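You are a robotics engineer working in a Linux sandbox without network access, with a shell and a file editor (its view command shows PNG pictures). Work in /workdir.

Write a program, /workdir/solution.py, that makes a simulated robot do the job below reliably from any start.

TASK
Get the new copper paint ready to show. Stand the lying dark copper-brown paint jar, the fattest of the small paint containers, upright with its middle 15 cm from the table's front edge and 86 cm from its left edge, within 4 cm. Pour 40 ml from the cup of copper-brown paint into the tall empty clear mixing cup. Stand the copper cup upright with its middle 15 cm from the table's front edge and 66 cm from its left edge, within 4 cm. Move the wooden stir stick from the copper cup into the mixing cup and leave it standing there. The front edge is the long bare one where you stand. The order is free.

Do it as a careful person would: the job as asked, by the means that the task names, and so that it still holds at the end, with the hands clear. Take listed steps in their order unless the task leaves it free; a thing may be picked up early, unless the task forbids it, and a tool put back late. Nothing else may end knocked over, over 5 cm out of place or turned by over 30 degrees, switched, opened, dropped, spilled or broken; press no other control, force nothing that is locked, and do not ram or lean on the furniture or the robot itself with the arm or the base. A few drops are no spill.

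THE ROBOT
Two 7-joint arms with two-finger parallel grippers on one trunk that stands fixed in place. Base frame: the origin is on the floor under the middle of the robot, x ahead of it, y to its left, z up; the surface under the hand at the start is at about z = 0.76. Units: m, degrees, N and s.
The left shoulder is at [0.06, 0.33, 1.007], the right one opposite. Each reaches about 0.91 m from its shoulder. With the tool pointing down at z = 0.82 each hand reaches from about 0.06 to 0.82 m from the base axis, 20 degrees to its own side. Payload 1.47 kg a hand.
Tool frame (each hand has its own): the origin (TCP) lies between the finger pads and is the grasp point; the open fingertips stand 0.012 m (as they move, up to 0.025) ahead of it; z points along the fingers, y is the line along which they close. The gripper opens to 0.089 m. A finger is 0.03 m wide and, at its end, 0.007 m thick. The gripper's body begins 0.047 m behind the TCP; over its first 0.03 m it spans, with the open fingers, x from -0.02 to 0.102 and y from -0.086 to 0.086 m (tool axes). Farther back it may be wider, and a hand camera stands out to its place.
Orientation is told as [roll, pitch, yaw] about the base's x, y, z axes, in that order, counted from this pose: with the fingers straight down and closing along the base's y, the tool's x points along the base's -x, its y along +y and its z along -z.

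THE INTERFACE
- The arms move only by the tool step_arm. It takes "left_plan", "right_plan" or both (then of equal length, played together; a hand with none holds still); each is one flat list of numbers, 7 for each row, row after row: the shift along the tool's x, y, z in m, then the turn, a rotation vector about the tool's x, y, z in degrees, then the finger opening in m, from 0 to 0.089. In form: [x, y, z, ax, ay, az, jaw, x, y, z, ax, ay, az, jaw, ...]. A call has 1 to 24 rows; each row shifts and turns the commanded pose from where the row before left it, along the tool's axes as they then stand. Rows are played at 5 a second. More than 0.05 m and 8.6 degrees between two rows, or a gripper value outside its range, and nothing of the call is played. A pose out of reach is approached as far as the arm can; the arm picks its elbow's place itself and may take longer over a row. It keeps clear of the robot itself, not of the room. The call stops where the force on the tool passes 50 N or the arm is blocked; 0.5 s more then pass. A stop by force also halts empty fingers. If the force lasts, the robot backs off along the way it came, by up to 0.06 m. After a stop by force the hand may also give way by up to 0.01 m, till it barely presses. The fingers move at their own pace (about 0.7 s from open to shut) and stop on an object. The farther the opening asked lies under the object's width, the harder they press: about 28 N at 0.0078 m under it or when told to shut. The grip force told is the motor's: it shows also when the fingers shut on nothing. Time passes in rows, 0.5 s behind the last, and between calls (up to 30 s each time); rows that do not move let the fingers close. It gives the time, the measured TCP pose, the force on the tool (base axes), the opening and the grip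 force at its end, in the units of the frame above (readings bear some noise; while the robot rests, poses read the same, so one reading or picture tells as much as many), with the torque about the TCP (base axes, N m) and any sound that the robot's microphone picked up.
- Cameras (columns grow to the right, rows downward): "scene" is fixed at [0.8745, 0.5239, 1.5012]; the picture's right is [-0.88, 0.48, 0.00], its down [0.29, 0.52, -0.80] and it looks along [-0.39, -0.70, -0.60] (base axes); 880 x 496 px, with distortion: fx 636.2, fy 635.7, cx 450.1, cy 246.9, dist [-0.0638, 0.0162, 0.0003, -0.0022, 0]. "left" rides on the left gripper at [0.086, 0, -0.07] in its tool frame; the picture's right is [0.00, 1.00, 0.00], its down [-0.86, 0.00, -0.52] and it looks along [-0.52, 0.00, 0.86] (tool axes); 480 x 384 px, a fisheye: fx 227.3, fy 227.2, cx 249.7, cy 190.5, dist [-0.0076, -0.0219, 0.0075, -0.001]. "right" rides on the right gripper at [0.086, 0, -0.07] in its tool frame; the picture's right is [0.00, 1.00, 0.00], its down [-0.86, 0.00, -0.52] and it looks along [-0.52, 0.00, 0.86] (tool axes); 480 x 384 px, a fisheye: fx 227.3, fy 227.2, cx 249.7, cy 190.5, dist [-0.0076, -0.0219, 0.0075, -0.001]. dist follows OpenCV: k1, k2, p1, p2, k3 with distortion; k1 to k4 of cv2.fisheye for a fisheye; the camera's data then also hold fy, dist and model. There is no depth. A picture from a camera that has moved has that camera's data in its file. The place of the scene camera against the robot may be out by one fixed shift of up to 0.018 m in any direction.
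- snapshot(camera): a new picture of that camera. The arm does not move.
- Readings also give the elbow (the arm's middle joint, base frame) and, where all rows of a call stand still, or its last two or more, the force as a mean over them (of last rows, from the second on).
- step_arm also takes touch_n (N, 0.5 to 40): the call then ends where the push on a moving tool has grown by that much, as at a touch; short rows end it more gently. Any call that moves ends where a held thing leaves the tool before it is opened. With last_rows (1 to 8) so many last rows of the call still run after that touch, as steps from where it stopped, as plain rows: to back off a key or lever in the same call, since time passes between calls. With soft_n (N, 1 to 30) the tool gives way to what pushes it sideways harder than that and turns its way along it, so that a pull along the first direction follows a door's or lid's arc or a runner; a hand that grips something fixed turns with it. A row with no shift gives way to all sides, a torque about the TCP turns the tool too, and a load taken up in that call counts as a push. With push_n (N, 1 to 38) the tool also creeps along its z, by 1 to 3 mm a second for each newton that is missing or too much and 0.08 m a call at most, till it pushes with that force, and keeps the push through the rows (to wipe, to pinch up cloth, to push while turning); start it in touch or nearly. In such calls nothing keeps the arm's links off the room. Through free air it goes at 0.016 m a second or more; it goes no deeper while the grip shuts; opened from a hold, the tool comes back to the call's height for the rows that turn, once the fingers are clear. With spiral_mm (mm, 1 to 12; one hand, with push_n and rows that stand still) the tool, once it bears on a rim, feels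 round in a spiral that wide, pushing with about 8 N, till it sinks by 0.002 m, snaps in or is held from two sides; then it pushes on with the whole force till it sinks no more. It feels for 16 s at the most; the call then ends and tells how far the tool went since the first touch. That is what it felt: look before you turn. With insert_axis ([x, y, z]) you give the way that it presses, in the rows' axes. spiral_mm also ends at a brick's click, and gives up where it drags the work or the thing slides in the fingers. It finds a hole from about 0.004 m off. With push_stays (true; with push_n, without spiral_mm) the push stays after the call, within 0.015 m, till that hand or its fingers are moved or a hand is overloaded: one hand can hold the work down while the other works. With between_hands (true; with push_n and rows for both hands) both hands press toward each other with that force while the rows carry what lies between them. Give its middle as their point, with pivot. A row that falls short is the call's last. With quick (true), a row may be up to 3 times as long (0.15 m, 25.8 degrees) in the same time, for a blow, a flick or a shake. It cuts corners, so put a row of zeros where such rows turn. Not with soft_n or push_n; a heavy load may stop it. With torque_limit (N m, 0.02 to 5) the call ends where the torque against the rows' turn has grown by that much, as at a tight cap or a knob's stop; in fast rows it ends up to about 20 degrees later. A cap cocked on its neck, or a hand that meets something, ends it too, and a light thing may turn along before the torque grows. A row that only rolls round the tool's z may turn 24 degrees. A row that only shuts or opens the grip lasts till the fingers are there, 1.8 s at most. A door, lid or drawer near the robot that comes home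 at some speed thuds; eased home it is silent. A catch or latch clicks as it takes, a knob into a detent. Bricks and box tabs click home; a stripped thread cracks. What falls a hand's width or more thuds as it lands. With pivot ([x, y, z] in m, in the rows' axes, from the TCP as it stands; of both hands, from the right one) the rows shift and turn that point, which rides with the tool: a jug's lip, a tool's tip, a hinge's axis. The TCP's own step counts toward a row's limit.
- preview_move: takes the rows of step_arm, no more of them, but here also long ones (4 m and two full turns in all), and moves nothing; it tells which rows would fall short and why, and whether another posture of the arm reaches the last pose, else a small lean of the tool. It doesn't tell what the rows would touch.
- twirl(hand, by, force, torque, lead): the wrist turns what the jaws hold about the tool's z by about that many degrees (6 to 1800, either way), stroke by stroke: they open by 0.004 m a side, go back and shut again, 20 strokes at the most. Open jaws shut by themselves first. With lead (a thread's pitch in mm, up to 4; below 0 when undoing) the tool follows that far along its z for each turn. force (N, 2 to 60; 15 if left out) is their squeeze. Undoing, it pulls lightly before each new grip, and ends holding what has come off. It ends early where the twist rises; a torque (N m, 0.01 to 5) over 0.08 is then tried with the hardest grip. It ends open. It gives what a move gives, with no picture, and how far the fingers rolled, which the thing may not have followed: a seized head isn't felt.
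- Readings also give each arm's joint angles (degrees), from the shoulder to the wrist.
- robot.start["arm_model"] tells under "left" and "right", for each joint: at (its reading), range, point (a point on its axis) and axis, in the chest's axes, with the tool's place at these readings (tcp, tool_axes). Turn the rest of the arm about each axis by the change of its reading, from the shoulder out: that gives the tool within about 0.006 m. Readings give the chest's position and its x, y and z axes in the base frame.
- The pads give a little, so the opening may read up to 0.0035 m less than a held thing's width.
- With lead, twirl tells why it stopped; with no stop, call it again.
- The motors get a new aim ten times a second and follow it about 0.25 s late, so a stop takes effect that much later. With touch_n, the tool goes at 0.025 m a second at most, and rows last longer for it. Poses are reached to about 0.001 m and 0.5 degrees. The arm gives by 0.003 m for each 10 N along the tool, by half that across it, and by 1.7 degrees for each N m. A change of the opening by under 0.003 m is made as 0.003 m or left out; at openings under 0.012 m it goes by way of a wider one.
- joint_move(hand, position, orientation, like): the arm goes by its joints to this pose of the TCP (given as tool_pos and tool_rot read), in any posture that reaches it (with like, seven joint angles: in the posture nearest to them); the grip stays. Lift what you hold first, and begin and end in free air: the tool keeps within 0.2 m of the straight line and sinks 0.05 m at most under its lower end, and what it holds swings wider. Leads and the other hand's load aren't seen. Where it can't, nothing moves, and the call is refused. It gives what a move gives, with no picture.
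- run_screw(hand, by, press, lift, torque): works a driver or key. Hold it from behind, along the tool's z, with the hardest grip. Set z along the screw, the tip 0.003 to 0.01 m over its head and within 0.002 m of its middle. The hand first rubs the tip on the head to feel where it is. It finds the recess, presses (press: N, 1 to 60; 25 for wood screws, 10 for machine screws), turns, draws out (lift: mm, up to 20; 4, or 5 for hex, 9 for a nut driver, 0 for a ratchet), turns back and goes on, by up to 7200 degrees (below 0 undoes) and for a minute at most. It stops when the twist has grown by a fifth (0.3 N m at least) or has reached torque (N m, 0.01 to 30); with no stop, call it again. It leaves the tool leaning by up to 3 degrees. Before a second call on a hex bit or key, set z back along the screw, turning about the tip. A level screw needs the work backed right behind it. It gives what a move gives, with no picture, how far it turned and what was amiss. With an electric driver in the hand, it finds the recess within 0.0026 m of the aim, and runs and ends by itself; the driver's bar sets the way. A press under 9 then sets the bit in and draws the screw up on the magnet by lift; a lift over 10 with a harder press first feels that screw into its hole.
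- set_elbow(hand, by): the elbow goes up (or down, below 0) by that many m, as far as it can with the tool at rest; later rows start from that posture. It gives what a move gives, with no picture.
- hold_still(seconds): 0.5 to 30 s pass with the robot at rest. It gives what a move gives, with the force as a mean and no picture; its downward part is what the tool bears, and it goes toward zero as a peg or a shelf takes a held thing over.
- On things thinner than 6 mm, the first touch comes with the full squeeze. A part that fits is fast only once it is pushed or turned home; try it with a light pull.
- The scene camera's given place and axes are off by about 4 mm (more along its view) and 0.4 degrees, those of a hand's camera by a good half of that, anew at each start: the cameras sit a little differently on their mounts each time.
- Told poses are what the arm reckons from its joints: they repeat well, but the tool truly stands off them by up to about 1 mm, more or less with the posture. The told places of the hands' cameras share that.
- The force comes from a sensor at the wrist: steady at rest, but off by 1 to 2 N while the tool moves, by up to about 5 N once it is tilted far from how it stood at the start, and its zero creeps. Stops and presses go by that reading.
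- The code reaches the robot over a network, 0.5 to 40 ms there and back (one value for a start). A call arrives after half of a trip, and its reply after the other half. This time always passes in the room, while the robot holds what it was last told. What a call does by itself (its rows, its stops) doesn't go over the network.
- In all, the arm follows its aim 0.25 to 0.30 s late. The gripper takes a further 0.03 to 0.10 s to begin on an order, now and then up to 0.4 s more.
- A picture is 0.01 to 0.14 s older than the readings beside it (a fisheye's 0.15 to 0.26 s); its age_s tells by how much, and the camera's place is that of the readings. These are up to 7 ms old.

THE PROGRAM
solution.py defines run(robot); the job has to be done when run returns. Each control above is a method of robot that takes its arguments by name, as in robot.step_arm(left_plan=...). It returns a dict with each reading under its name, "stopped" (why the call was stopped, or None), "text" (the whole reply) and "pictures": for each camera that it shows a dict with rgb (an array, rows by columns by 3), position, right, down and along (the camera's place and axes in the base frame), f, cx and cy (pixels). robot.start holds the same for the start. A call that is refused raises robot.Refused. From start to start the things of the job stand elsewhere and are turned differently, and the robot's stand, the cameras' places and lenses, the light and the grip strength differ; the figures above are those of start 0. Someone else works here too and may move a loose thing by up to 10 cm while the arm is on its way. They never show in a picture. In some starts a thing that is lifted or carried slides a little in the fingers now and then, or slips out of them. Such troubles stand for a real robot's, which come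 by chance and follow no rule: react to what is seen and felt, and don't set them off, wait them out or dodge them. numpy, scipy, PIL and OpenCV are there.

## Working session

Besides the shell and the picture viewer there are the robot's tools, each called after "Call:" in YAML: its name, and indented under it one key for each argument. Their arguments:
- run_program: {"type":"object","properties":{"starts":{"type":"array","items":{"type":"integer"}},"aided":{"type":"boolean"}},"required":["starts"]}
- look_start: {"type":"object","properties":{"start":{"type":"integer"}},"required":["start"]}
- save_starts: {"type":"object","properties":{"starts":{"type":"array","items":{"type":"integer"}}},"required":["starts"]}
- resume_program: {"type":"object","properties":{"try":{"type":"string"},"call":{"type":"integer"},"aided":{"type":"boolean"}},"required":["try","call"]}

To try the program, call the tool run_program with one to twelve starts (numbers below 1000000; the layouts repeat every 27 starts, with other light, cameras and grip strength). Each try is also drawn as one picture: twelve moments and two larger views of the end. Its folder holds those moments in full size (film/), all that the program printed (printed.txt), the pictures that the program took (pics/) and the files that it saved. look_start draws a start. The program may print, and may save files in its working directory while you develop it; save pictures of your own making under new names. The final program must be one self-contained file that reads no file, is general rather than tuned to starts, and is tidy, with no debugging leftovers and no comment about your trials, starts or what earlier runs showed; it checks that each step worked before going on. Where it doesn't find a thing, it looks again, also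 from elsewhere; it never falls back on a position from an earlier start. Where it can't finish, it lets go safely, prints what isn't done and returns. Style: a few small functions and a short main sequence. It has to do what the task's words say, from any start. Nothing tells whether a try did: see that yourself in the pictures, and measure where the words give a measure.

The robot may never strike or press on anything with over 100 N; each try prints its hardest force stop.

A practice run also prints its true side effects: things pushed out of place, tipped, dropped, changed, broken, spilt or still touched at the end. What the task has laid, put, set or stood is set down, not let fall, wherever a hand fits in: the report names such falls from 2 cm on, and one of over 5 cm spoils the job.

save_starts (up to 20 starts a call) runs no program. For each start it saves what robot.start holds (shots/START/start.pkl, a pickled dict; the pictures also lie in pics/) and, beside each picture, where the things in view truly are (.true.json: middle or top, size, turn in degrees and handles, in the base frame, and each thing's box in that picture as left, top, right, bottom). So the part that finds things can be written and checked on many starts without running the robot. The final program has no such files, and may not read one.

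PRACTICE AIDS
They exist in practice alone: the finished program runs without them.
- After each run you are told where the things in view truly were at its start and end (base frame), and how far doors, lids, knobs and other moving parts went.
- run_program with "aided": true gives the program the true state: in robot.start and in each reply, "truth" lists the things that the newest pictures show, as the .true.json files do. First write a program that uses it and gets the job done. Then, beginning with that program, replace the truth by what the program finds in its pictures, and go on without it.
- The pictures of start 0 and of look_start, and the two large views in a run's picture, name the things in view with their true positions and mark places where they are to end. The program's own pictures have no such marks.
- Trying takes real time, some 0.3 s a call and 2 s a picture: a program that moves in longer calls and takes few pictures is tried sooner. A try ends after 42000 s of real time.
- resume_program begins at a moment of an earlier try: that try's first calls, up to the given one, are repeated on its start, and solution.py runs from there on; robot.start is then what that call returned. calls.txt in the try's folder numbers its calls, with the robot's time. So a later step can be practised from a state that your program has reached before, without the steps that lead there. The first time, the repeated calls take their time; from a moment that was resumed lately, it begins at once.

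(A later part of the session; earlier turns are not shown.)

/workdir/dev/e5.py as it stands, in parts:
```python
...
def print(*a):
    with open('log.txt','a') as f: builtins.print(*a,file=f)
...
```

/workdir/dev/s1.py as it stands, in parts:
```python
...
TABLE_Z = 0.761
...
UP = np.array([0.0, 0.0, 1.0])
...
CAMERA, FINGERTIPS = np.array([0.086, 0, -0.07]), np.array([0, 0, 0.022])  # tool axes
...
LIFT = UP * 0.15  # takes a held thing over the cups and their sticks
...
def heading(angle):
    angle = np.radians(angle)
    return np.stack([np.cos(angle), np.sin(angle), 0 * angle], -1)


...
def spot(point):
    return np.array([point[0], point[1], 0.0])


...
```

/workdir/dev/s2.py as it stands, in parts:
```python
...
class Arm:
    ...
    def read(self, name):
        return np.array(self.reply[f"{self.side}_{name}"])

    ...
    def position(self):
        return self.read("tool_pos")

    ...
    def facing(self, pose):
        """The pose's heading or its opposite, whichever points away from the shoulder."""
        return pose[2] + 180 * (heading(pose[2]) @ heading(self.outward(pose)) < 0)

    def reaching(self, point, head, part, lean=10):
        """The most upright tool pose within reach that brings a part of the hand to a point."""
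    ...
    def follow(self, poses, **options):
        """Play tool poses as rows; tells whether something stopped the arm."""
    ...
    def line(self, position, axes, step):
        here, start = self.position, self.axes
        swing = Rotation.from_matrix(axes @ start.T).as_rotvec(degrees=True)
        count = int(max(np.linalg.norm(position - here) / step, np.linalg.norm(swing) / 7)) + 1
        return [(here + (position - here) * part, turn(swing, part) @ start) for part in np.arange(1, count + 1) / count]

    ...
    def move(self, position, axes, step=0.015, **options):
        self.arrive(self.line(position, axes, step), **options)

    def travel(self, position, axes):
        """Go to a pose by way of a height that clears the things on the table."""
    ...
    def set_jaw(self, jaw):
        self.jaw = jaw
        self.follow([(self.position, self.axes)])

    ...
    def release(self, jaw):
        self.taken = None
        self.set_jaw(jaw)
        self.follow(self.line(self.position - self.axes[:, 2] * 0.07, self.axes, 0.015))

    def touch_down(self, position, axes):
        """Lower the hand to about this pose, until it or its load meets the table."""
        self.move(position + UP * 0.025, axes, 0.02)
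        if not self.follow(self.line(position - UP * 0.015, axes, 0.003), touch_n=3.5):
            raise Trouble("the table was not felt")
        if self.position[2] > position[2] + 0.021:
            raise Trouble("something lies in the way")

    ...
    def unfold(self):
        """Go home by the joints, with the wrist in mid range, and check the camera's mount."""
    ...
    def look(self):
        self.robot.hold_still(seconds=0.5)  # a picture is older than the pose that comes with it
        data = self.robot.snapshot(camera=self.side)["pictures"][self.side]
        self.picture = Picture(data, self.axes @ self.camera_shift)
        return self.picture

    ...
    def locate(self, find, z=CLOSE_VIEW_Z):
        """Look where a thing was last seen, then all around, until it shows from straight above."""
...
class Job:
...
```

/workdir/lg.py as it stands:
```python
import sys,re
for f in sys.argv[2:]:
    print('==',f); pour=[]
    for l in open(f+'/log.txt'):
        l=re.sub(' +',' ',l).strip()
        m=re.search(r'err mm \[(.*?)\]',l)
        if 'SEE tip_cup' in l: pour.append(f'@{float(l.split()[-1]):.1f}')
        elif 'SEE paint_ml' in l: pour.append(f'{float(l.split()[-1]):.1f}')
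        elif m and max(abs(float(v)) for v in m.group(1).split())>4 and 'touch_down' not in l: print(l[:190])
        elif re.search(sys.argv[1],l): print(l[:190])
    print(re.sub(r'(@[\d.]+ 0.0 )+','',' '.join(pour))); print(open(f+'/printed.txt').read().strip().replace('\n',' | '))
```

View /workdir/v/a.png

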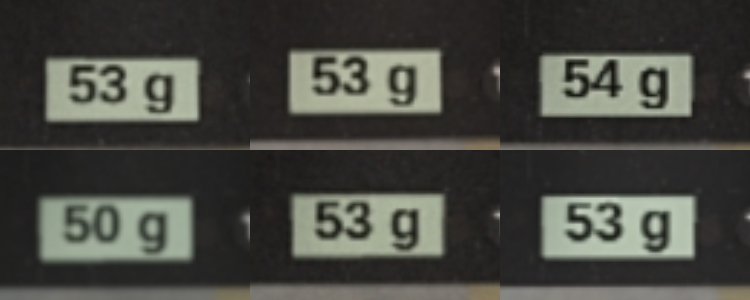

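```bash
cd /workdir && python lg.py 'STAGED|CHG|fallen|lying_stick' runs/018_start27 runs/018_start29 | cut -c1-220
```

```text
== runs/018_start27
STAGED drop [0.5936 0.0105 1.046 ]
CHG copper stir stick [0.666, 0.074, 0.831] -> [0.542, 0.052, 0.763] -129.0 90
SEE find_lying_stick [ 0.5381 0.0568 141.7898]
SEE find_lying_stick [ 0.5367 0.0548 140.666 ]
t=57.6 left follow<travel<take_fallen_stick [0.492 0.092 0.948] err mm [ 0.6 -0.9 -0.6] q [ 49. 6. -21. 114. 3. 61. -13.] F [ 0. 0.1 -0.2] w 0.0299 0.1
t=60.3 left follow<touch_down<take_fallen_stick [0.492 0.092 0.808] err mm [-1. 0.8 0. ] q [ 49. 19. -21. 123. 10. 40. -18.] F [-0.1 -0.2 -0.1] w 0.0299 0.2
t=62.7 left follow<touch_down<take_fallen_stick [0.492 0.092 0.768] err mm [-0.3 1.6 19.1] q [ 48. 22. -20. 123. 12. 37. -19.] F [-0.1 0.1 0.8] w 0.0299 0.1 stopped in row 9 (left hand): the
t=63.4 left follow<take_fallen_stick<move_stick [0.492 0.093 0.788] err mm [ 0. -1.5 0.5] q [ 48. 22. -20. 123. 12. 37. -18.] F [-0.3 0. 0.2] w 0.0299 0.0
SEE find_lying_stick [ 0.5386 0.0571 142.0895]
t=83.6 left follow<travel<take_fallen_stick [0.493 0.093 0.948] err mm [-0.1 -0.5 -0.3] q [ 48. 6. -20. 114. 2. 61. -11.] F [ 0.2 -0.3 -0.4] w 0.0297 0.0
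t=85.5 left follow<touch_down<take_fallen_stick [0.493 0.093 0.808] err mm [0. 1.7 0.2] q [ 48. 19. -20. 122. 9. 40. -16.] F [0.1 0. 0. ] w 0.0297 0.1
t=87.9 left follow<touch_down<take_fallen_stick [0.493 0.093 0.768] err mm [-0.2 0.5 19.4] q [ 47. 22. -18. 123. 10. 37. -17.] F [-0.2 0. 0.5] w 0.0297 0.0 stopped in row 9 (left hand): the 
t=89.4 left follow<take_fallen_stick<move_stick [0.493 0.093 0.788] err mm [ 0.1 0. -0.7] q [ 47. 22. -18. 123. 10. 37. -17.] F [0.1 0. 0. ] w 0.0297 0.0
CHG copper stir stick [0.542, 0.052, 0.763] -> [0.544, 0.054, 0.763] -129.0 90
SEE find_lying_stick [ 0.54 0.0581 140.8533]
t=105.9 left follow<travel<take_fallen_stick [0.495 0.095 0.948] err mm [0.7 0.4 0.5] q [ 46. 6. -19. 113. 3. 61. -13.] F [0.1 0. 0.1] w 0.0299 0.1
t=108.1 left follow<touch_down<take_fallen_stick [0.495 0.095 0.808] err mm [ 0.8 0.2 -0.6] q [ 44. 19. -16. 122. 7. 40. -16.] F [ 0.1 0.3 -0.5] w 0.0299 0.0
t=110.4 left follow<touch_down<take_fallen_stick [0.495 0.095 0.768] err mm [ 0.2 -0.2 19.3] q [ 45. 21. -17. 123. 10. 37. -18.] F [0.2 0.1 0.4] w 0.0297 0.0 stopped in row 9 (left hand): th
t=111.2 left follow<take_fallen_stick<move_stick [0.495 0.094 0.788] err mm [-0.3 -0.1 0.3] q [ 45. 21. -17. 123. 10. 37. -18.] F [-0.1 0.2 -0.4] w 0.0299 0.1
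CHG copper paint cup [0.669, 0.057, 0.806] -> [0.501, -0.074, 0.956] -105.0 0
CHG copper paint cup [0.501, -0.074, 0.956] -> [0.48, -0.077, 0.913] -97.0 48
CHG copper paint cup [0.48, -0.076, 0.909] -> [0.48, -0.077, 0.906] -95.0 54
CHG copper paint cup [0.483, -0.077, 0.902] -> [0.501, -0.073, 0.955] -105.0 1
CHG copper paint cup [0.501, -0.073, 0.955] -> [0.339, 0.045, 0.804] -130.0 0
CHG copper paint jar [0.792, -0.192, 0.787] -> [0.34, -0.15, 0.809] 15.0 0
SEE find_lying_stick [ 0.5415 0.0581 140.5536]
t=287.2 left follow<travel<take_fallen_stick [0.497 0.095 0.948] err mm [0.3 0.6 1.1] q [-32. 12. 64. 113. -12. 62. -2.] F [0.1 0.7 0.3] w 0.0297 0.1
t=289.4 left follow<touch_down<take_fallen_stick [0.497 0.095 0.808] err mm [-0.6 0.3 0. ] q [-20. 28. 51. 121. -31. 45. 11.] F [0.3 0.4 0.4] w 0.0297 0.1
t=291.8 left follow<touch_down<take_fallen_stick [0.497 0.095 0.768] err mm [-0.4 0.4 19.1] q [-18. 31. 48. 121. -34. 43. 12.] F [0.1 0.5 0.8] w 0.0299 0.1 stopped in row 9 (left hand): the 
t=292.6 left follow<take_fallen_stick<move_stick [0.496 0.095 0.788] err mm [ 0. 0. -0.7] q [-18. 31. 48. 121. -34. 43. 12.] F [-0.1 0.5 0.6] w 0.0297 0.1
SEE find_lying_stick [ 0.5399 0.0588 140.4037]
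t=313.2 left follow<travel<take_fallen_stick [0.495 0.096 0.948] err mm [-0.1 -0.6 -0.2] q [-36. 15. 69. 113. -16. 63. 0.] F [ 0.1 -0.1 0.6] w 0.0297 0.0
t=315.9 left follow<touch_down<take_fallen_stick [0.495 0.096 0.808] err mm [0.3 1.7 0.2] q [-22. 29. 53. 121. -32. 46. 11.] F [0. 0.4 0.4] w 0.0297 0.0
t=318.3 left follow<touch_down<take_fallen_stick [0.495 0.096 0.768] err mm [ 0.9 0.6 19.1] q [-21. 32. 51. 121. -36. 44. 14.] F [0. 0.2 0.5] w 0.0297 0.0 stopped in row 9 (left hand): the f
t=319.1 left follow<take_fallen_stick<move_stick [0.496 0.096 0.788] err mm [-0.9 -0.8 0.3] q [-21. 32. 51. 121. -36. 44. 13.] F [0.1 0.6 0.3] w 0.0297 0.1
SEE find_lying_stick [ 0.5407 0.0599 140.9657]
t=339.1 left follow<travel<take_fallen_stick [0.496 0.096 0.948] err mm [-0. -0.8 0.6] q [-38. 17. 72. 112. -18. 64. 3.] F [-0.1 0.4 0.2] w 0.0297 0.2
t=341.2 left follow<touch_down<take_fallen_stick [0.496 0.096 0.808] err mm [-0. 0.2 -0.9] q [-24. 31. 55. 120. -35. 47. 14.] F [0.1 0.4 0.4] w 0.0297 0.1
t=343.6 left follow<touch_down<take_fallen_stick [0.496 0.096 0.768] err mm [ 0.6 0.4 19.2] q [-22. 33. 52. 121. -38. 44. 15.] F [-0.1 0.4 0.5] w 0.0297 0.0 stopped in row 9 (left hand): the
t=344.3 left follow<take_fallen_stick<move_stick [0.496 0.097 0.788] err mm [ 0. 0. -0.6] q [-22. 33. 52. 121. -38. 44. 15.] F [-0.2 0.3 0.6] w 0.0297 0.0
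CHG copper stir stick [0.545, 0.055, 0.763] -> [0.549, 0.059, 0.763] -130.0 90
SEE find_lying_stick [ 0.5457 0.0622 138.6805]
t=362.8 left follow<travel<take_fallen_stick [0.502 0.1 0.948] err mm [-0.4 0.1 -0.3] q [-39. 18. 72. 112. -19. 63. -0.] F [0.1 0. 0.2] w 0.0297 0.0
t=364.7 left follow<touch_down<take_fallen_stick [0.502 0.1 0.808] err mm [-0.7 0.4 -0.7] q [-25. 32. 56. 120. -36. 47. 11.] F [-0.1 0.1 0.6] w 0.0297 0.1
t=367.1 left follow<touch_down<take_fallen_stick [0.502 0.1 0.768] err mm [ 0.7 0.4 19. ] q [-23. 34. 52. 120. -39. 45. 13.] F [0. 0.7 0.8] w 0.0297 0.1 stopped in row 9 (left hand): the for
t=368.6 left follow<take_fallen_stick<move_stick [0.503 0.101 0.788] err mm [-0.9 -0.9 0.2] q [-23. 34. 53. 120. -38. 45. 13.] F [0.1 0.7 0.1] w 0.0297 0.1
0.0 0.0 @63.0 3.1 @63.6 13.1 @64.2 16.6 @64.8 19.3 @65.4 21.2 @66.0 22.6 @66.6 33.2 @67.2 35.5 @67.8 36.1 @68.4 36.3 @0.0 34.2
SCENARIO stick_mid | move_stick: the held thing slipped out of the fingers | move_stick: the fingers did not close on the thing | move_stick: the fingers did not close on the thing | move_stick: the fingers did not close
== runs/018_start29
STAGED drop [0.469 0.1507 1.0001]
CHG copper stir stick [0.666, 0.174, 0.831] -> [0.43, 0.185, 0.762] -146.0 91
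SEE find_lying_stick [ 0.4275 0.1878 124.8325]
SEE find_lying_stick [ 0.4267 0.1876 124.1582]
t=56.8 left follow<travel<take_fallen_stick [0.394 0.236 0.948] err mm [-0. 0.2 -0.5] q [ 36. -24. -19. 142. -9. 61. -32.] F [ 0. 0.2 -0.4] w 0.0301 0.2
t=58.8 left follow<touch_down<take_fallen_stick [0.394 0.236 0.808] err mm [-0.1 1. 0.3] q [ 37. -6. -22. 153. -4. 33. -37.] F [ 0.4 0.2 -0.5] w 0.0301 0.0
t=61.4 left follow<touch_down<take_fallen_stick [0.394 0.236 0.768] err mm [-0.2 -1.1 17. ] q [ 38. -2. -22. 154. -1. 27. -39.] F [0.1 0.8 0.3] w 0.0301 0.0 stopped in row 10 (left hand): th
t=62.1 left follow<take_fallen_stick<move_stick [0.394 0.234 0.786] err mm [0.8 0.3 0.3] q [ 37. -2. -22. 154. -1. 27. -39.] F [ 0.1 0.3 -0.9] w 0.0301 0.1
CHG copper stir stick [0.43, 0.185, 0.762] -> [0.433, 0.189, 0.762] -150.0 91
SEE find_lying_stick [ 0.4323 0.1921 120.8241]
t=81.6 left follow<travel<take_fallen_stick [0.403 0.242 0.948] err mm [ 0.2 -0.2 -0.3] q [ 33. -22. -18. 141. -7. 60. -39.] F [ 0. 0.3 -0.1] w 0.0296 0.2
t=83.6 left follow<touch_down<take_fallen_stick [0.403 0.242 0.808] err mm [-0.4 -0.6 -0.6] q [ 34. -5. -20. 152. -3. 32. -43.] F [ 0.3 0.6 -0.1] w 0.0296 0.0
t=86.1 left follow<touch_down<take_fallen_stick [0.403 0.242 0.768] err mm [ 0. 0.1 17. ] q [ 34. -0. -20. 153. 0. 27. -44.] F [ 0. -0.1 -0.3] w 0.0296 0.0 stopped in row 10 (left hand): the
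t=86.9 left follow<take_fallen_stick<move_stick [0.403 0.242 0.786] err mm [-0.1 -0.2 0.3] q [ 34. -0. -20. 153. -0. 28. -44.] F [ 0.2 -0.2 -0.5] w 0.0296 0.1
CHG copper stir stick [0.433, 0.189, 0.762] -> [0.438, 0.191, 0.762] -152.0 91
SEE find_lying_stick [ 0.4352 0.1944 118.0146]
t=106.9 left follow<travel<take_fallen_stick [0.408 0.246 0.948] err mm [0. 0.1 0.6] q [ 30. -21. -16. 140. -6. 61. -43.] F [ 0. 0.3 -0.1] w 0.0301 0.0
t=109.1 left follow<touch_down<take_fallen_stick [0.408 0.246 0.808] err mm [ 0.4 -0.5 -0.4] q [ 31. -4. -18. 151. -2. 32. -47.] F [ 0.3 0.5 -0.1] w 0.0301 0.1
t=111.7 left follow<touch_down<take_fallen_stick [0.408 0.246 0.768] err mm [ 1. -0.5 16.9] q [ 31. 1. -17. 152. 0. 27. -48.] F [-0.1 0.4 0.1] w 0.0301 0.0 stopped in row 10 (left hand): the
t=112.5 left follow<take_fallen_stick<move_stick [0.409 0.245 0.786] err mm [-0.4 0.1 0.5] q [ 31. 0. -17. 152. 0. 27. -48.] F [ 0.2 0.5 -0.4] w 0.0301 0.0
CHG copper stir stick [0.438, 0.191, 0.762] -> [0.441, 0.193, 0.762] -156.0 91
CHG copper paint cup [0.669, 0.157, 0.806] -> [0.512, 0.046, 0.956] -105.0 0
CHG copper paint cup [0.512, 0.046, 0.956] -> [0.492, 0.043, 0.914] -97.0 48
CHG copper paint cup [0.49, 0.042, 0.913] -> [0.491, 0.044, 0.911] -96.0 51
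CHG copper paint cup [0.491, 0.044, 0.911] -> [0.491, 0.043, 0.908] -96.0 52
CHG copper paint cup [0.491, 0.043, 0.906] -> [0.491, 0.043, 0.903] -94.0 57
CHG copper paint cup [0.495, 0.044, 0.907] -> [0.512, 0.046, 0.956] -105.0 0
CHG copper paint cup [0.512, 0.046, 0.956] -> [0.34, 0.145, 0.804] -130.0 0
CHG copper paint jar [0.792, -0.092, 0.787] -> [0.34, -0.051, 0.809] 15.0 0
SEE find_lying_stick [ 0.4396 0.1965 113.8564]
t=302.0 left follow<travel<take_fallen_stick [0.416 0.25 0.948] err mm [-0.7 0.9 0.1] q [-29. -24. 38. 139. 17. 62. -68.] F [0. 0.9 0.2] w 0.0301 0.0
t=304.1 left follow<touch_down<take_fallen_stick [0.416 0.25 0.808] err mm [0.4 0.5 0. ] q [-35. -4. 48. 150. 5. 33. -58.] F [ 0.2 0.9 -0.2] w 0.0301 0.1
t=306.7 left follow<touch_down<take_fallen_stick [0.416 0.25 0.768] err mm [ 0.7 0.3 17.1] q [-36. 3. 48. 150. -5. 28. -50.] F [0.4 0.8 0.8] w 0.0301 0.1 stopped in row 10 (left hand): the f
t=307.4 left follow<take_fallen_stick<move_stick [0.417 0.25 0.786] err mm [-0.3 -0.3 -0.1] q [-36. 2. 48. 150. -4. 28. -50.] F [ 0.1 0.8 -0.2] w 0.0301 0.0
CHG copper stir stick [0.441, 0.193, 0.762] -> [0.445, 0.196, 0.762] -162.0 91
SEE find_lying_stick [ 0.4431 0.2007 106.5016]
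t=325.8 left follow<travel<take_fallen_stick [0.427 0.256 0.948] err mm [ 0.3 -0.2 -0.2] q [-26. -21. 35. 137. 14. 61. -74.] F [-0.2 0.9 0.1] w 0.0301 0.1
t=327.8 left follow<touch_down<take_fallen_stick [0.427 0.256 0.808] err mm [-0.1 0.7 -0.3] q [-28. -1. 40. 148. 1. 33. -63.] F [-0.4 0.6 -0.7] w 0.0301 0.1
t=330.4 left follow<touch_down<take_fallen_stick [0.427 0.256 0.768] err mm [ 0.6 0.1 16.9] q [-28. 4. 39. 149. -5. 28. -58.] F [0. 1.1 0.6] w 0.0301 0.0 stopped in row 10 (left hand): the f
t=331.1 left follow<take_fallen_stick<move_stick [0.427 0.256 0.786] err mm [-0.2 0. -0.7] q [-28. 4. 39. 149. -5. 28. -58.] F [0.1 0.9 0.2] w 0.0301 0.1
CHG copper stir stick [0.445, 0.196, 0.762] -> [0.448, 0.197, 0.762] -165.0 91
SEE find_lying_stick [ 0.4462 0.2008 106.0146]
t=349.8 left follow<travel<take_fallen_stick [0.43 0.257 0.948] err mm [-0.1 0. 0.1] q [-24. -20. 32. 137. 12. 61. -73.] F [0.3 1. 0.3] w 0.0304 0.1
t=352.0 left follow<touch_down<take_fallen_stick [0.43 0.257 0.808] err mm [0.4 0.1 0.1] q [-25. -0. 36. 148. 0. 33. -62.] F [-0.1 0.5 -0.3] w 0.0304 0.0
t=354.4 left follow<touch_down<take_fallen_stick [0.43 0.257 0.768] err mm [-0.6 0. 18.1] q [-25. 4. 36. 148. -6. 28. -58.] F [ 0. 0.8 -0.1] w 0.0304 0.0 stopped in row 9 (left hand): the fo
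t=355.2 left follow<take_fallen_stick<move_stick [0.43 0.257 0.787] err mm [ 0.4 -0.1 0.4] q [-25. 4. 36. 148. -5. 29. -59.] F [ 0. 0.7 -0.2] w 0.0304 0.1
SEE find_lying_stick [ 0.448 0.2016 104.7784]
t=376.5 left follow<travel<take_fallen_stick [0.433 0.258 0.948] err mm [-0.5 -0.9 0.8] q [-22. -19. 31. 136. 11. 60. -74.] F [0. 0.6 0. ] w 0.0296 0.1
t=378.7 left follow<touch_down<take_fallen_stick [0.433 0.258 0.808] err mm [0.2 0.6 0.4] q [-23. 0. 34. 147. 0. 33. -64.] F [0.3 0.8 0.4] w 0.0296 0.2
t=381.1 left follow<touch_down<take_fallen_stick [0.433 0.258 0.768] err mm [ 1.1 0.6 19. ] q [-23. 4. 33. 148. -5. 29. -61.] F [-0.3 0.8 0.8] w 0.0296 0.1 stopped in row 10 (left hand): the
t=381.9 left follow<take_fallen_stick<move_stick [0.434 0.258 0.788] err mm [-1.4 0.2 -0.7] q [-23. 4. 33. 148. -5. 29. -61.] F [ 0.6 0.8 -0.1] w 0.0296 0.0
0.0 0.0 @66.0 7.2 @66.6 14.5 @67.2 17.8 @67.8 20.8 @68.4 23.6 @69.0 25.9 @69.6 28.1 @70.2 30.3 @70.8 32.0 @71.4 35.3 @72.0 36.5 @72.6 38.0 @0.0 37.8
SCENARIO stick_far | move_stick: the held thing slipped out of the fingers | move_stick: the fingers did not close on the thing | move_stick: the fingers did not close on the thing | move_stick: the fingers did not close
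```

```bash
cd /workdir && grep -n -A25 'STAGED end' runs/018_start30/log.txt | sed 's/  */ /g' | cut -c1-220; cat runs/018_start30/printed.txt
```

```text
65:STAGED end
66-t=83.5 right follow<travel<watch_cup [ 0.441 -0.5 1.101] err mm [-0.4 -0.4 0.3] q [ 20. -42. -37. 133. -21. 56. -8.] F [ 0.1 -0.2 0.1] w 0.0888 0.0 
67-t=87.6 right follow<travel<watch_cup [ 0.477 -0.199 0.961] err mm [-0.6 0.8 0.7] q [ 26. -14. -23. 140. 48. 49. 76.] F [-0.3 -0.1 -0.1] w 0.0888 0.1 
68-t=88.8 right follow<travel<watch_cup [ 0.477 -0.199 0.85 ] err mm [ 0.7 -0.8 -0.2] q [ 28. 2. -24. 142. 69. 44. 53.] F [-0.4 -0.3 -0.2] w 0.0888 0.1 
69-t=90.2 right follow<watch_cup<pour_paint [ 0.49 -0.151 0.826] err mm [ 0.1 -0. 0.1] q [ 31. 9. -20. 139. 78. 40. 50.] F [-0.2 -0.2 0. ] w 0.0888 0.0 
70-PIC 12 right
71-CHG empty mixing cup [0.512, -0.07, 0.806] -> [0.528, -0.085, 0.791] -11.0 83
72-CHG copper stir stick [0.502, -0.086, 0.83] -> [0.514, -0.042, 0.767] -160.0 92
73-SEE cup_from_side None
74-t=94.5 left follow<travel<park [0.44 0.38 1.1 ] err mm [ 1. 0.7 -1.2] q [ 20. -44. -22. 140. -18. 55. 7.] F [ 1.5 -0.3 1.1] w 0.0888 0.0 
75-t=95.7 right follow<travel<park [ 0.49 -0.151 0.961] err mm [ 0.4 -0.5 0.6] q [ 34. -10. -24. 138. 51. 44. 80.] F [-0.2 0.1 0. ] w 0.0888 0.0 
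76-t=99.8 right follow<travel<park [ 0.44 -0.5 1.1 ] err mm [ 1.3 -0.1 -2.6] q [ 22. -43. -39. 133. -22. 56. -7.] F [0.1 0.4 0.1] w 0.0888 0.0 
77-t=102.4 left follow<travel<look_down [ 0.457 -0.021 0.977] err mm [-0.9 -1.1 1.1] q [ 45. 4. -4. 113. 0. 53. -0.] F [0.2 0.2 0.5] w 0.0888 0.1 
78-PIC 13 left
79-SEE find_mixing_cup None
80-t=105.9 left follow<travel<look_down [0.498 0.058 1.107] err mm [-1.3 0.4 -1.3] q [40. -1. -8. 99. -0. 72. 0.] F [0.5 0. 0.3] w 0.0888 0.1 
81-PIC 14 left
82-SEE find_mixing_cup None
83-t=109.3 left follow<travel<look_down [0.325 0.098 1.107] err mm [0.8 1.3 1.6] q [ 47. -32. -4. 126. -2. 76. 2.] F [ 0.3 -0.1 -0.1] w 0.0888 0.0 
84-PIC 15 left
85-SEE find_mixing_cup None
86-t=113.4 left follow<travel<look_down [0.609 0.215 1.107] err mm [-0.3 -1. -0. ] q [ 31. 9. -21. 86. 3. 75. -2.] F [ 0.9 -0.1 0.2] w 0.0888 0.1 
87-PIC 16 left
88-SEE find_mixing_cup None
89-t=116.9 left follow<travel<look_down [ 0.451 -0.097 1.107] err mm [1.5 0.9 1.2] q [53. 13. -7. 81. 2. 76. -1.] F [0.3 0.7 0.1] w 0.0888 0.1 
90-PIC 17 left
SCENARIO mix_right
pour_paint: the mixing cup has moved
pour_paint: cannot find mixing cup
pour_paint: cannot find mixing cup
pour_paint: cannot find mixing cup
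move_stick: cannot find mixing cup
move_stick: cannot find mixing cup
move_stick: cannot find mixing cup
move_stick: cannot find mixing cup
move_stick: cannot find mixing cup
pour_paint: cannot find mixing cup
pour_paint: cannot find mixing cup
pour_paint: cannot find mixing cup
pour_paint: cannot find mixing cup
Paint in the mixing cup: 0 ml by its level, 0 ml by the tilt.
Not done: standing the stir stick in the mixing cup; pouring the paint
```

```bash
cd /workdir && sed -n 20,50p runs/018_start27/calls.txt | cut -c1-150; grep -n 'fallen\|grasp' runs/015_start27/log.txt runs/015_start29/log.txt | sed 's/  */ /g' | cut -c1-330 | head -20; grep -n 'grasp' runs/018_start27/log.txt | sed 's/  */ /g' | cut -c1-230 | head -6
```

```text
20 21.8 s snapshot
21 24.2 s step_arm
22 25.2 s hold_still
23 25.2 s snapshot
24 27.4 s step_arm
25 28.4 s hold_still
26 28.4 s snapshot
27 30.0 s step_arm
28 31.1 s step_arm
29 34.1 s step_arm
30 35.8 s step_arm
31 36.7 s step_arm
32 37.9 s hold_still
33 39.1 s step_arm
34 39.8 s step_arm
35 42.9 s step_arm
36 46.3 s step_arm
37 47.3 s hold_still
38 47.3 s snapshot
39 49.7 s step_arm
40 50.7 s hold_still
41 50.7 s snapshot
42 53.1 s step_arm
43 54.1 s hold_still
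44 54.1 s snapshot
45 55.5 s step_arm
46 56.5 s hold_still
47 56.6 s snapshot
48 57.6 s step_arm
49 60.3 s step_arm
50 62.7 s step_arm
runs/015_start27/log.txt:28:t=32.9 left follow<set_jaw<grasp [0.66 0.113 0.894] err mm [-0.5 0.4 1. ] q [ 25. 22. -6. 113. 55. 19. -15.] F [-0.6 0.2 1.6] w 0.0016 23.8 
runs/015_start27/log.txt:49:t=58.4 left follow<travel<take_fallen_stick [0.496 0.094 0.948] err mm [ 1.1 -0.5 0.9] q [ 48. 6. -20. 113. 2. 61. -13.] F [ 0.3 0. -0.2] w 0.034 0.1 
runs/015_start27/log.txt:50:t=60.5 left follow<touch_down<take_fallen_stick [0.496 0.094 0.808] err mm [-0.9 0.5 -0.1] q [ 48. 19. -20. 122. 10. 40. -18.] F [ 0.3 -0.1 0. ] w 0.034 0.2 
runs/015_start27/log.txt:51:t=62.9 left follow<touch_down<take_fallen_stick [0.496 0.094 0.768] err mm [-0.5 0.1 18.8] q [ 47. 22. -19. 122. 12. 37. -19.] F [-0.3 0.2 0.7] w 0.034 0.1 stopped in row 9 (left hand): the force on the tool changed by as much as was asked; the commanded pose now lies on the row's line, as far along a
runs/015_start27/log.txt:52:t=63.7 left follow<set_jaw<grasp [0.496 0.094 0.787] err mm [ 0.1 -0.3 2.4] q [ 47. 22. -19. 122. 12. 38. -19.] F [0.1 1.1 2.9] w 0.012 0.2 stopped in row 1 (left hand): the force on the tool passed its limit at 50 N (the readings are from after the stop); the commanded pose is now the measured one 
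runs/015_start27/log.txt:54:t=66.4 left follow<release<grasp [0.496 0.094 0.858] err mm [-0.3 -0.3 0.2] q [ 48. 14. -21. 120. 6. 47. -16.] F [-0.2 -0.1 -0.3] w 0.034 0.0 
runs/015_start27/log.txt:69:t=82.8 left follow<travel<take_fallen_stick [0.499 0.094 0.948] err mm [-0.6 0.1 0.2] q [ 43. 6. -16. 113. 2. 61. -13.] F [ 0.1 -0.1 0. ] w 0.0336 0.0 
runs/015_start27/log.txt:70:t=84.9 left follow<touch_down<take_fallen_stick [0.499 0.094 0.808] err mm [-1.2 -0.1 -0.1] q [ 46. 19. -18. 122. 9. 40. -18.] F [-0.2 -0.3 0.1] w 0.0336 0.0 
runs/015_start27/log.txt:71:t=87.3 left follow<touch_down<take_fallen_stick [0.499 0.094 0.768] err mm [ 0.5 -0.2 19. ] q [ 45. 22. -17. 122. 10. 37. -19.] F [0.1 0.1 0.4] w 0.034 0.1 stopped in row 9 (left hand): the force on the tool changed by as much as was asked; the commanded pose now lies on the row's line, as far along a
runs/015_start27/log.txt:72:t=88.3 left follow<set_jaw<grasp [0.499 0.094 0.787] err mm [ 0.2 -0.7 1.9] q [ 45. 22. -17. 122. 10. 38. -19.] F [-0.2 -0.2 3.8] w 0.0115 0.1 
runs/015_start27/log.txt:74:t=90.8 left follow<release<grasp [0.499 0.094 0.857] err mm [0.2 0.3 0.5] q [ 45. 14. -18. 119. 6. 48. -16.] F [ 0.3 -0.1 -0.2] w 0.0336 0.1 
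runs/015_start27/log.txt:89:t=105.9 left follow<travel<take_fallen_stick [0.501 0.098 0.948] err mm [0. 0.7 0.8] q [ 40. 7. -13. 112. 2. 62. -12.] F [ 0.3 -0.1 -0.3] w 0.034 0.1 
runs/015_start27/log.txt:90:t=108.0 left follow<touch_down<take_fallen_stick [0.501 0.098 0.808] err mm [ 0.3 0.5 -0.3] q [ 42. 20. -15. 121. 7. 41. -16.] F [-0.1 0.2 -0.3] w 0.034 0.0 
runs/015_start27/log.txt:91:t=110.4 left follow<touch_down<take_fallen_stick [0.501 0.098 0.768] err mm [ 0.4 0.6 19.1] q [ 41. 22. -14. 122. 8. 37. -16.] F [0. 0.3 0.4] w 0.034 0.1 stopped in row 9 (left hand): the force on the tool changed by as much as was asked; the commanded pose now lies on the row's line, as far along as 
runs/015_start27/log.txt:92:t=111.7 left follow<set_jaw<grasp [0.502 0.098 0.787] err mm [-0.3 0.1 2.4] q [ 41. 22. -14. 122. 8. 37. -16.] F [-0.3 0. -0.1] w 0.012 0.3 stopped in row 1 (left hand): the force on the tool passed its limit at 50 N (the readings are from after the stop); the commanded pose is now the measured one 
runs/015_start27/log.txt:94:t=114.3 left follow<release<grasp [0.501 0.098 0.858] err mm [-0. 0.2 0.8] q [ 42. 14. -15. 120. 4. 47. -14.] F [ 0.1 0.2 -0.1] w 0.034 0.1 
runs/015_start27/log.txt:119:t=144.1 left follow<set_jaw<grasp [0.665 0.067 0.812] err mm [ 0.2 0.2 -0.1] q [ 12. 38. 1. 105. 103. 46. -140.] F [-0.4 0.1 -1.1] w 0.0715 0.1 
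runs/015_start27/log.txt:120:t=145.1 left follow<set_jaw<grasp [0.665 0.068 0.812] err mm [0.1 0.2 0.4] q [ 12. 38. 1. 105. 103. 46. -139.] F [-0.4 0.5 0. ] w 0.0612 9.3 
runs/015_start27/log.txt:222:t=245.4 right follow<set_jaw<grasp [ 0.798 -0.193 0.805] err mm [-0.8 -0.5 -0.9] q [ 26. 63. -29. 55. 28. 54. 0.] F [1.3 0. 0.2] w 0.0508 27.2 
runs/015_start27/log.txt:229:t=260.5 right follow<set_jaw<grasp [ 0.397 -0.264 0.795] err mm [0.1 0.4 0.2] q [ 41. 4. -12. 147. -48. 49. -37.] F [ 1.2 -0.5 0.7] w 0.0508 28.1 
28:t=31.1 left follow<set_jaw<grasp [0.658 0.114 0.893] err mm [0.3 0.1 0.8] q [ 24. 21. -5. 113. 55. 18. -14.] F [-0.8 -0.1 1.9] w 0.0016 24.0 
53:t=64.4 left follow<set_jaw<grasp [0.492 0.092 0.788] err mm [-0.1 0.3 0.7] q [ 48. 21. -20. 123. 11. 37. -18.] F [-0.6 0.1 2.2] w 0.012 0.0 
55:t=66.9 left follow<release<grasp [0.491 0.092 0.858] err mm [ 0.5 -0. -0.1] q [ 49. 13. -21. 121. 6. 47. -15.] F [ 0.2 -0.2 -0.4] w 0.0299 0.0 
73:t=90.4 left follow<set_jaw<grasp [0.493 0.093 0.787] err mm [0.4 0.2 1.6] q [ 47. 21. -18. 123. 10. 38. -16.] F [0.5 0.3 1.2] w 0.0115 0.0 
75:t=92.9 left follow<release<grasp [0.492 0.094 0.858] err mm [-0.5 -0.3 0.5] q [ 48. 13. -20. 121. 6. 47. -13.] F [-0.1 0. -0.3] w 0.0297 0.0 
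94:t=112.1 left follow<set_jaw<grasp [0.495 0.094 0.788] err mm [0. 0.4 0.7] q [ 45. 21. -17. 123. 10. 37. -18.] F [-0.6 0.4 2.3] w 0.0115 0.1 
```

```bash
cd /workdir && cat > dev/x1.py <<'E'

def run(robot):
    job=Job(robot); a=job.left; a.unfold(); a.seen[find_lying_stick]=spot([t for t in robot.start['truth'] if t['name']=='copper stir stick'][0]['centre']) if robot.start.get('truth') else np.array([.5,.1,0])
    for lean,mode in [(0,'push3'),(20,'plain'),(20,'push3'),(0,'steps'),(35,'push3'),(8,'push3'),(0,'push8')]:
      try:
        stick=a.locate(find_lying_stick)
        end,head=spot(stick)+UP*TABLE_Z+heading(stick[2])*0.05,a.facing(stick)
        a.jaw=0.028
        a.travel(*a.reaching(end+LIFT*1.1,head,FINGERTIPS,lean=lean))
        a.touch_down(*a.reaching(end,head,FINGERTIPS,lean=lean))
        z0=a.position[2]; a.look()
        if mode.startswith('push'):
            n=int(mode[4:]); a.follow([(a.position,a.axes)]*3,push_n=n); z1=a.position[2]; a.jaw=0.015; a.follow([(a.position,a.axes)]*3,push_n=n)
        elif mode=='steps':
            z1=z0
            for j in (0.023,0.0195,0.016): a.set_jaw(j)
        else: z1=z0; a.set_jaw(0.015)
        r=a.reply; print(lean,mode,'z',z0,z1,a.position[2],'w',a.read('grip_width'),a.read('finger_force'),a.read('force'),r['stopped'])
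        p=a.position; a.move(p+UP*0.015,a.axes,0.005); a.look(); print('   lifted w',a.read('grip_width'),a.read('finger_force'),_SEEN['copper stir stick'])
        a.follow(a.line(p,a.axes,0.005),touch_n=4); a.release(0.03)
      except (Trouble,robot.Refused) as e: print('T',e)
E
cat dev/s1.py dev/s2.py dev/dbg.py dev/x1.py > solution.py
```

```text
(no output)
```

Call:
resume_program:
  try: "018_start27"
  call: 47
  aided: true

```text
start 27: the program ran to its end; ended at 192 s after 122 calls; force stops 0; side effects: stick copper was dropped, not set down; picture: runs/019_start27/film.png
truly, at the start (base frame, m): copper paint jar middle [0.792, -0.192, 0.787], turned -88.0 degrees; bare table front top [0.317, -0.2, 0.76], turned -90.0 degrees; copper paint cup middle [0.669, 0.055, 0.806], turned -90.0 degrees; empty mixing cup middle [0.542, -0.07, 0.806], turned 97.0 degrees; copper stir stick middle [0.666, 0.074, 0.831], turned -169.0 degrees; cup pour top [0.542, -0.07, 0.766], turned 97.0 degrees; berry stir stick middle [0.673, -0.219, 0.831], turned -171.0 degrees; violet stir stick middle [0.683, -0.126, 0.831], turned 161.0 degrees; gold stir stick middle [0.681, -0.311, 0.831], turned -173.0 degrees; berry paint cup middle [0.676, -0.239, 0.806], turned -90.0 degrees; violet paint cup middle [0.676, -0.144, 0.806], turned -90.0 degrees; teal stir stick middle [0.673, -0.026, 0.831], turned 176.0 degrees; teal paint cup middle [0.671, -0.046, 0.806], turned -90.0 degrees; gold paint cup middle [0.683, -0.33, 0.806], turned -90.0 degrees; white stir stick middle [0.673, -0.447, 0.825], turned -103.0 degrees; small riser cup middle [0.57, 0.35, 0.788], turned -90.0 degrees
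truly, at the end (base frame, m): copper paint jar middle [0.792, -0.192, 0.787], turned -88.0 degrees; bare table front top [0.317, -0.2, 0.76], turned -90.0 degrees; copper paint cup middle [0.669, 0.057, 0.806], turned -90.0 degrees; empty mixing cup middle [0.542, -0.07, 0.806], turned 97.0 degrees; copper stir stick middle [0.547, 0.055, 0.763], turned -130.0 degrees; cup pour top [0.542, -0.07, 0.766], turned 97.0 degrees; teal stir stick middle [0.672, -0.027, 0.83], turned 178.0 degrees; teal paint cup middle [0.671, -0.046, 0.806], turned -90.0 degrees; violet stir stick middle [0.683, -0.126, 0.831], turned 161.0 degrees; small riser cup middle [0.57, 0.35, 0.788], turned -90.0 degrees; violet paint cup middle [0.676, -0.144, 0.806], turned -90.0 degrees; teal paint bottle middle [0.804, -0.04, 0.778], turned -88.0 degrees; berry stir stick middle [0.673, -0.219, 0.831], turned -171.0 degrees; small riser cup middle [0.74, 0.35, 0.788], turned -90.0 degrees; white stir stick middle [0.673, -0.447, 0.825], turned -103.0 degrees; berry paint cup middle [0.676, -0.239, 0.806], turned -90.0 degrees
truly, parts that move: kitchen scale tare button slides from 0 (shut) to 2 (open) mm: -0 at the start, -0 to -0 on the way, -0 at the end; teal bottle lid turns from 0 (shut) to 150 (open) degrees: 0 at the start, 0 to 0 on the way, 0 at the end
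0 push3 z 0.7873 0.7872 0.7889 w 0.0152 0.0 [-0.2 -1.2  2.6] None
   lifted w 0.0152 0.1 {'name': 'copper stir stick', 'centre': [0.542, 0.052, 0.763], 'size': [0.018, 0.002, 0.15], 'yaw': -129.0, 'tilt': 90, 'foot_top_z': [0.762, 0.764]}
20 plain z 0.791 0.791 0.7917 w 0.0152 0.5 [-0.3 -0.3  1.8] None
   lifted w 0.0147 0.1 {'name': 'copper stir stick', 'centre': [0.542, 0.052, 0.763], 'size': [0.018, 0.002, 0.15], 'yaw': -128.0, 'tilt': 90, 'foot_top_z': [0.762, 0.764]}
20 push3 z 0.7908 0.7908 0.791 w 0.0173 17.6 [0.3 0.3 3.6] None
   lifted w 0.0173 18.2 {'name': 'copper stir stick', 'centre': [0.543, 0.052, 0.776], 'size': [0.018, 0.002, 0.15], 'yaw': -128.0, 'tilt': 90, 'foot_top_z': [0.775, 0.776]}
0 steps z 0.7874 0.7874 0.7888 w 0.0156 0.0 [-0.1  0.   2.6] None
   lifted w 0.0156 0.0 {'name': 'copper stir stick', 'centre': [0.543, 0.054, 0.763], 'size': [0.018, 0.002, 0.15], 'yaw': -129.0, 'tilt': 90, 'foot_top_z': [0.762, 0.764]}
35 push3 z 0.7913 0.7913 0.7931 w 0.0147 0.1 [0.  0.7 1.1] stopped in row 2 (left hand): the held thing left the tool; the commanded pose is now the measured one
   lifted w 0.0147 0.2 {'name': 'copper stir stick', 'centre': [0.544, 0.053, 0.763], 'size': [0.018, 0.002, 0.15], 'yaw': -129.0, 'tilt': 90, 'foot_top_z': [0.762, 0.764]}
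8 push3 z 0.7892 0.7892 0.7909 w 0.0147 0.0 [-0.3 -0.5  1.6] stopped in row 3 (left hand): the held thing left the tool; the commanded pose is now the measured one
   lifted w 0.0147 0.0 {'name': 'copper stir stick', 'centre': [0.546, 0.054, 0.763], 'size': [0.018, 0.002, 0.15], 'yaw': -131.0, 'tilt': 90, 'foot_top_z': [0.762, 0.764]}
0 push8 z 0.7875 0.7874 0.7885 w 0.0163 1.9 [0.2 0.8 2.1] stopped in row 3 (left hand): the held thing left the tool; the commanded pose is now the measured one
   lifted w 0.014 0.0 {'name': 'copper stir stick', 'centre': [0.547, 0.055, 0.763], 'size': [0.018, 0.002, 0.15], 'yaw': -130.0, 'tilt': 90, 'foot_top_z': [0.762, 0.764]}
```

```bash
cd /workdir && cat > dev/x1.py <<'E'

def run(robot):
    job=Job(robot); a=job.left; a.unfold(); a.seen[find_lying_stick]=spot([t for t in robot.start['truth'] if t['name']=='copper stir stick'][0]['centre']) if robot.start.get('truth') else np.array([.5,.1,0])
    for lean,n,jaws in [(20,8,[.0165]),(30,8,[.0165]),(42,8,[.0165]),(20,3,[.0165]),(20,15,[.015]),(30,15,[.015]),(20,8,[.015]),(0,15,[.0165]),(20,8,[.021,.0165]),(0,8,[.021,.0165]),(20,15,[.021,.015]),(30,8,[.021,.015]),(0,20,[.021,.015]),(20,3,[.021,.0172])]:
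      try:
        stick=a.locate(find_lying_stick)
        end,head=spot(stick)+UP*TABLE_Z+heading(stick[2])*0.05,a.facing(stick)
        a.jaw=0.028
        a.travel(*a.reaching(end+LIFT*1.1,head,FINGERTIPS,lean=lean))
        a.touch_down(*a.reaching(end,head,FINGERTIPS,lean=lean))
        z0=a.position[2]
        a.follow([(a.position,a.axes)]*4,push_n=n); z1=a.position[2]; f1=a.read('force')[2]
        for a.jaw in jaws: a.follow([(a.position,a.axes)]*4,push_n=n)
        r=a.reply; print(lean,n,jaws,'z',z0,z1,f1,a.position[2],'w',a.read('grip_width'),a.read('finger_force'),a.read('force')[2],bool(r['stopped']),end=' | ')
        p=a.position; a.follow(a.line(p+UP*0.015,a.axes,0.005)); a.look(); t=_SEEN['copper stir stick']; print('lifted',a.read('grip_width'),a.read('finger_force'),t['foot_top_z'])
        a.follow(a.line(p,a.axes,0.005),touch_n=4); a.release(0.03)
      except (Trouble,robot.Refused) as e: print('T',e)
E
cat dev/s1.py dev/s2.py dev/dbg.py dev/x1.py > solution.py
```

```text
(no output)
```

Call:
resume_program:
  try: "018_start27"
  call: 47
  aided: true

```text
start 27: the program ran to its end; ended at 333 s after 219 calls; force stops 0; side effects: stick copper was dropped, not set down; picture: runs/020_start27/film.png
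truly, at the start (base frame, m): copper paint jar middle [0.792, -0.192, 0.787], turned -88.0 degrees; bare table front top [0.317, -0.2, 0.76], turned -90.0 degrees; copper paint cup middle [0.669, 0.055, 0.806], turned -90.0 degrees; empty mixing cup middle [0.542, -0.07, 0.806], turned 97.0 degrees; copper stir stick middle [0.666, 0.074, 0.831], turned -169.0 degrees; cup pour top [0.542, -0.07, 0.766], turned 97.0 degrees; berry stir stick middle [0.673, -0.219, 0.831], turned -171.0 degrees; violet stir stick middle [0.683, -0.126, 0.831], turned 161.0 degrees; gold stir stick middle [0.681, -0.311, 0.831], turned -173.0 degrees; berry paint cup middle [0.676, -0.239, 0.806], turned -90.0 degrees; violet paint cup middle [0.676, -0.144, 0.806], turned -90.0 degrees; teal stir stick middle [0.673, -0.026, 0.831], turned 176.0 degrees; teal paint cup middle [0.671, -0.046, 0.806], turned -90.0 degrees; gold paint cup middle [0.683, -0.33, 0.806], turned -90.0 degrees; white stir stick middle [0.673, -0.447, 0.825], turned -103.0 degrees; small riser cup middle [0.57, 0.35, 0.788], turned -90.0 degrees
truly, at the end (base frame, m): copper paint jar middle [0.792, -0.192, 0.787], turned -88.0 degrees; bare table front top [0.317, -0.2, 0.76], turned -90.0 degrees; copper paint cup middle [0.669, 0.057, 0.806], turned -90.0 degrees; empty mixing cup middle [0.542, -0.07, 0.806], turned 97.0 degrees; copper stir stick middle [0.566, 0.046, 0.763], turned -126.0 degrees; cup pour top [0.542, -0.07, 0.766], turned 97.0 degrees; teal stir stick middle [0.672, -0.027, 0.83], turned 178.0 degrees; teal paint cup middle [0.671, -0.046, 0.806], turned -90.0 degrees; small riser cup middle [0.57, 0.35, 0.788], turned -90.0 degrees; violet stir stick middle [0.683, -0.126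, 0.831], turned 161.0 degrees; violet paint cup middle [0.676, -0.144, 0.806], turned -90.0 degrees; teal paint bottle middle [0.804, -0.04, 0.778], turned -88.0 degrees; small riser cup middle [0.74, 0.35, 0.788], turned -90.0 degrees; white stir stick middle [0.673, -0.447, 0.825], turned -103.0 degrees; berry stir stick middle [0.673, -0.219, 0.831], turned -171.0 degrees; blank canvas middle [0.655, 0.435, 0.819], turned -90.0 degrees
truly, parts that move: kitchen scale tare button slides from 0 (shut) to 2 (open) mm: -0 at the start, -0 to -0 on the way, -0 at the end
20 8 [0.0165] z 0.7909 0.7908 6.8 0.7921 w 0.0161 0.1 0.2 True | lifted 0.0161 0.1 [0.762, 0.764]
30 8 [0.0165] z 0.7915 0.7913 7.5 0.7918 w 0.0177 2.7 -0.2 True | lifted 0.0177 3.1 [0.762, 0.78]
42 8 [0.0165] z 0.7897 0.7895 6.6 0.7898 w 0.0177 13.5 8.3 False | lifted 0.0177 13.6 [0.773, 0.775]
20 3 [0.0165] z 0.791 0.791 2.3 0.7911 w 0.0168 1.0 4.1 False | lifted 0.0161 0.1 [0.762, 0.764]
20 15 [0.015] z 0.7909 0.7908 14.2 0.7907 w 0.0173 16.4 14.7 False | lifted 0.0173 16.6 [0.768, 0.77]
30 15 [0.015] z 0.7912 0.7913 13.9 0.7913 w 0.0177 16.4 15.4 False | lifted 0.0177 16.9 [0.769, 0.771]
20 8 [0.015] z 0.7908 0.7906 6.9 0.7908 w 0.0173 16.5 8.8 False | lifted 0.0173 16.1 [0.772, 0.774]
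0 15 [0.0165] z 0.7871 0.787 13.9 0.7882 w 0.014 5.4 14.5 False | lifted 0.0161 0.1 [0.762, 0.764]
20 8 [0.021, 0.0165] z 0.7907 0.7906 8.4 0.7908 w 0.0168 1.8 8.5 False | lifted 0.0161 0.0 [0.762, 0.764]
0 8 [0.021, 0.0165] z 0.7865 0.7863 9.1 0.7878 w 0.0177 0.0 2.0 True | lifted 0.0177 0.1 [0.762, 0.764]
20 15 [0.021, 0.015] z 0.7906 0.7904 13.4 0.7907 w 0.0173 16.1 15.2 False | lifted 0.0173 16.5 [0.769, 0.771]
30 8 [0.021, 0.015] z 0.7914 0.7913 7.3 0.7929 w 0.0145 0.3 0.9 True | lifted 0.0145 0.0 [0.762, 0.764]
0 20 [0.021, 0.015] z 0.7871 0.7869 21.7 0.7871 w 0.0168 1.8 18.9 False | lifted 0.0156 0.1 [0.762, 0.764]
20 3 [0.021, 0.0172] z 0.7906 0.7906 2.8 0.7907 w 0.0179 0.2 2.9 False | lifted 0.0179 0.1 [0.762, 0.764]
```

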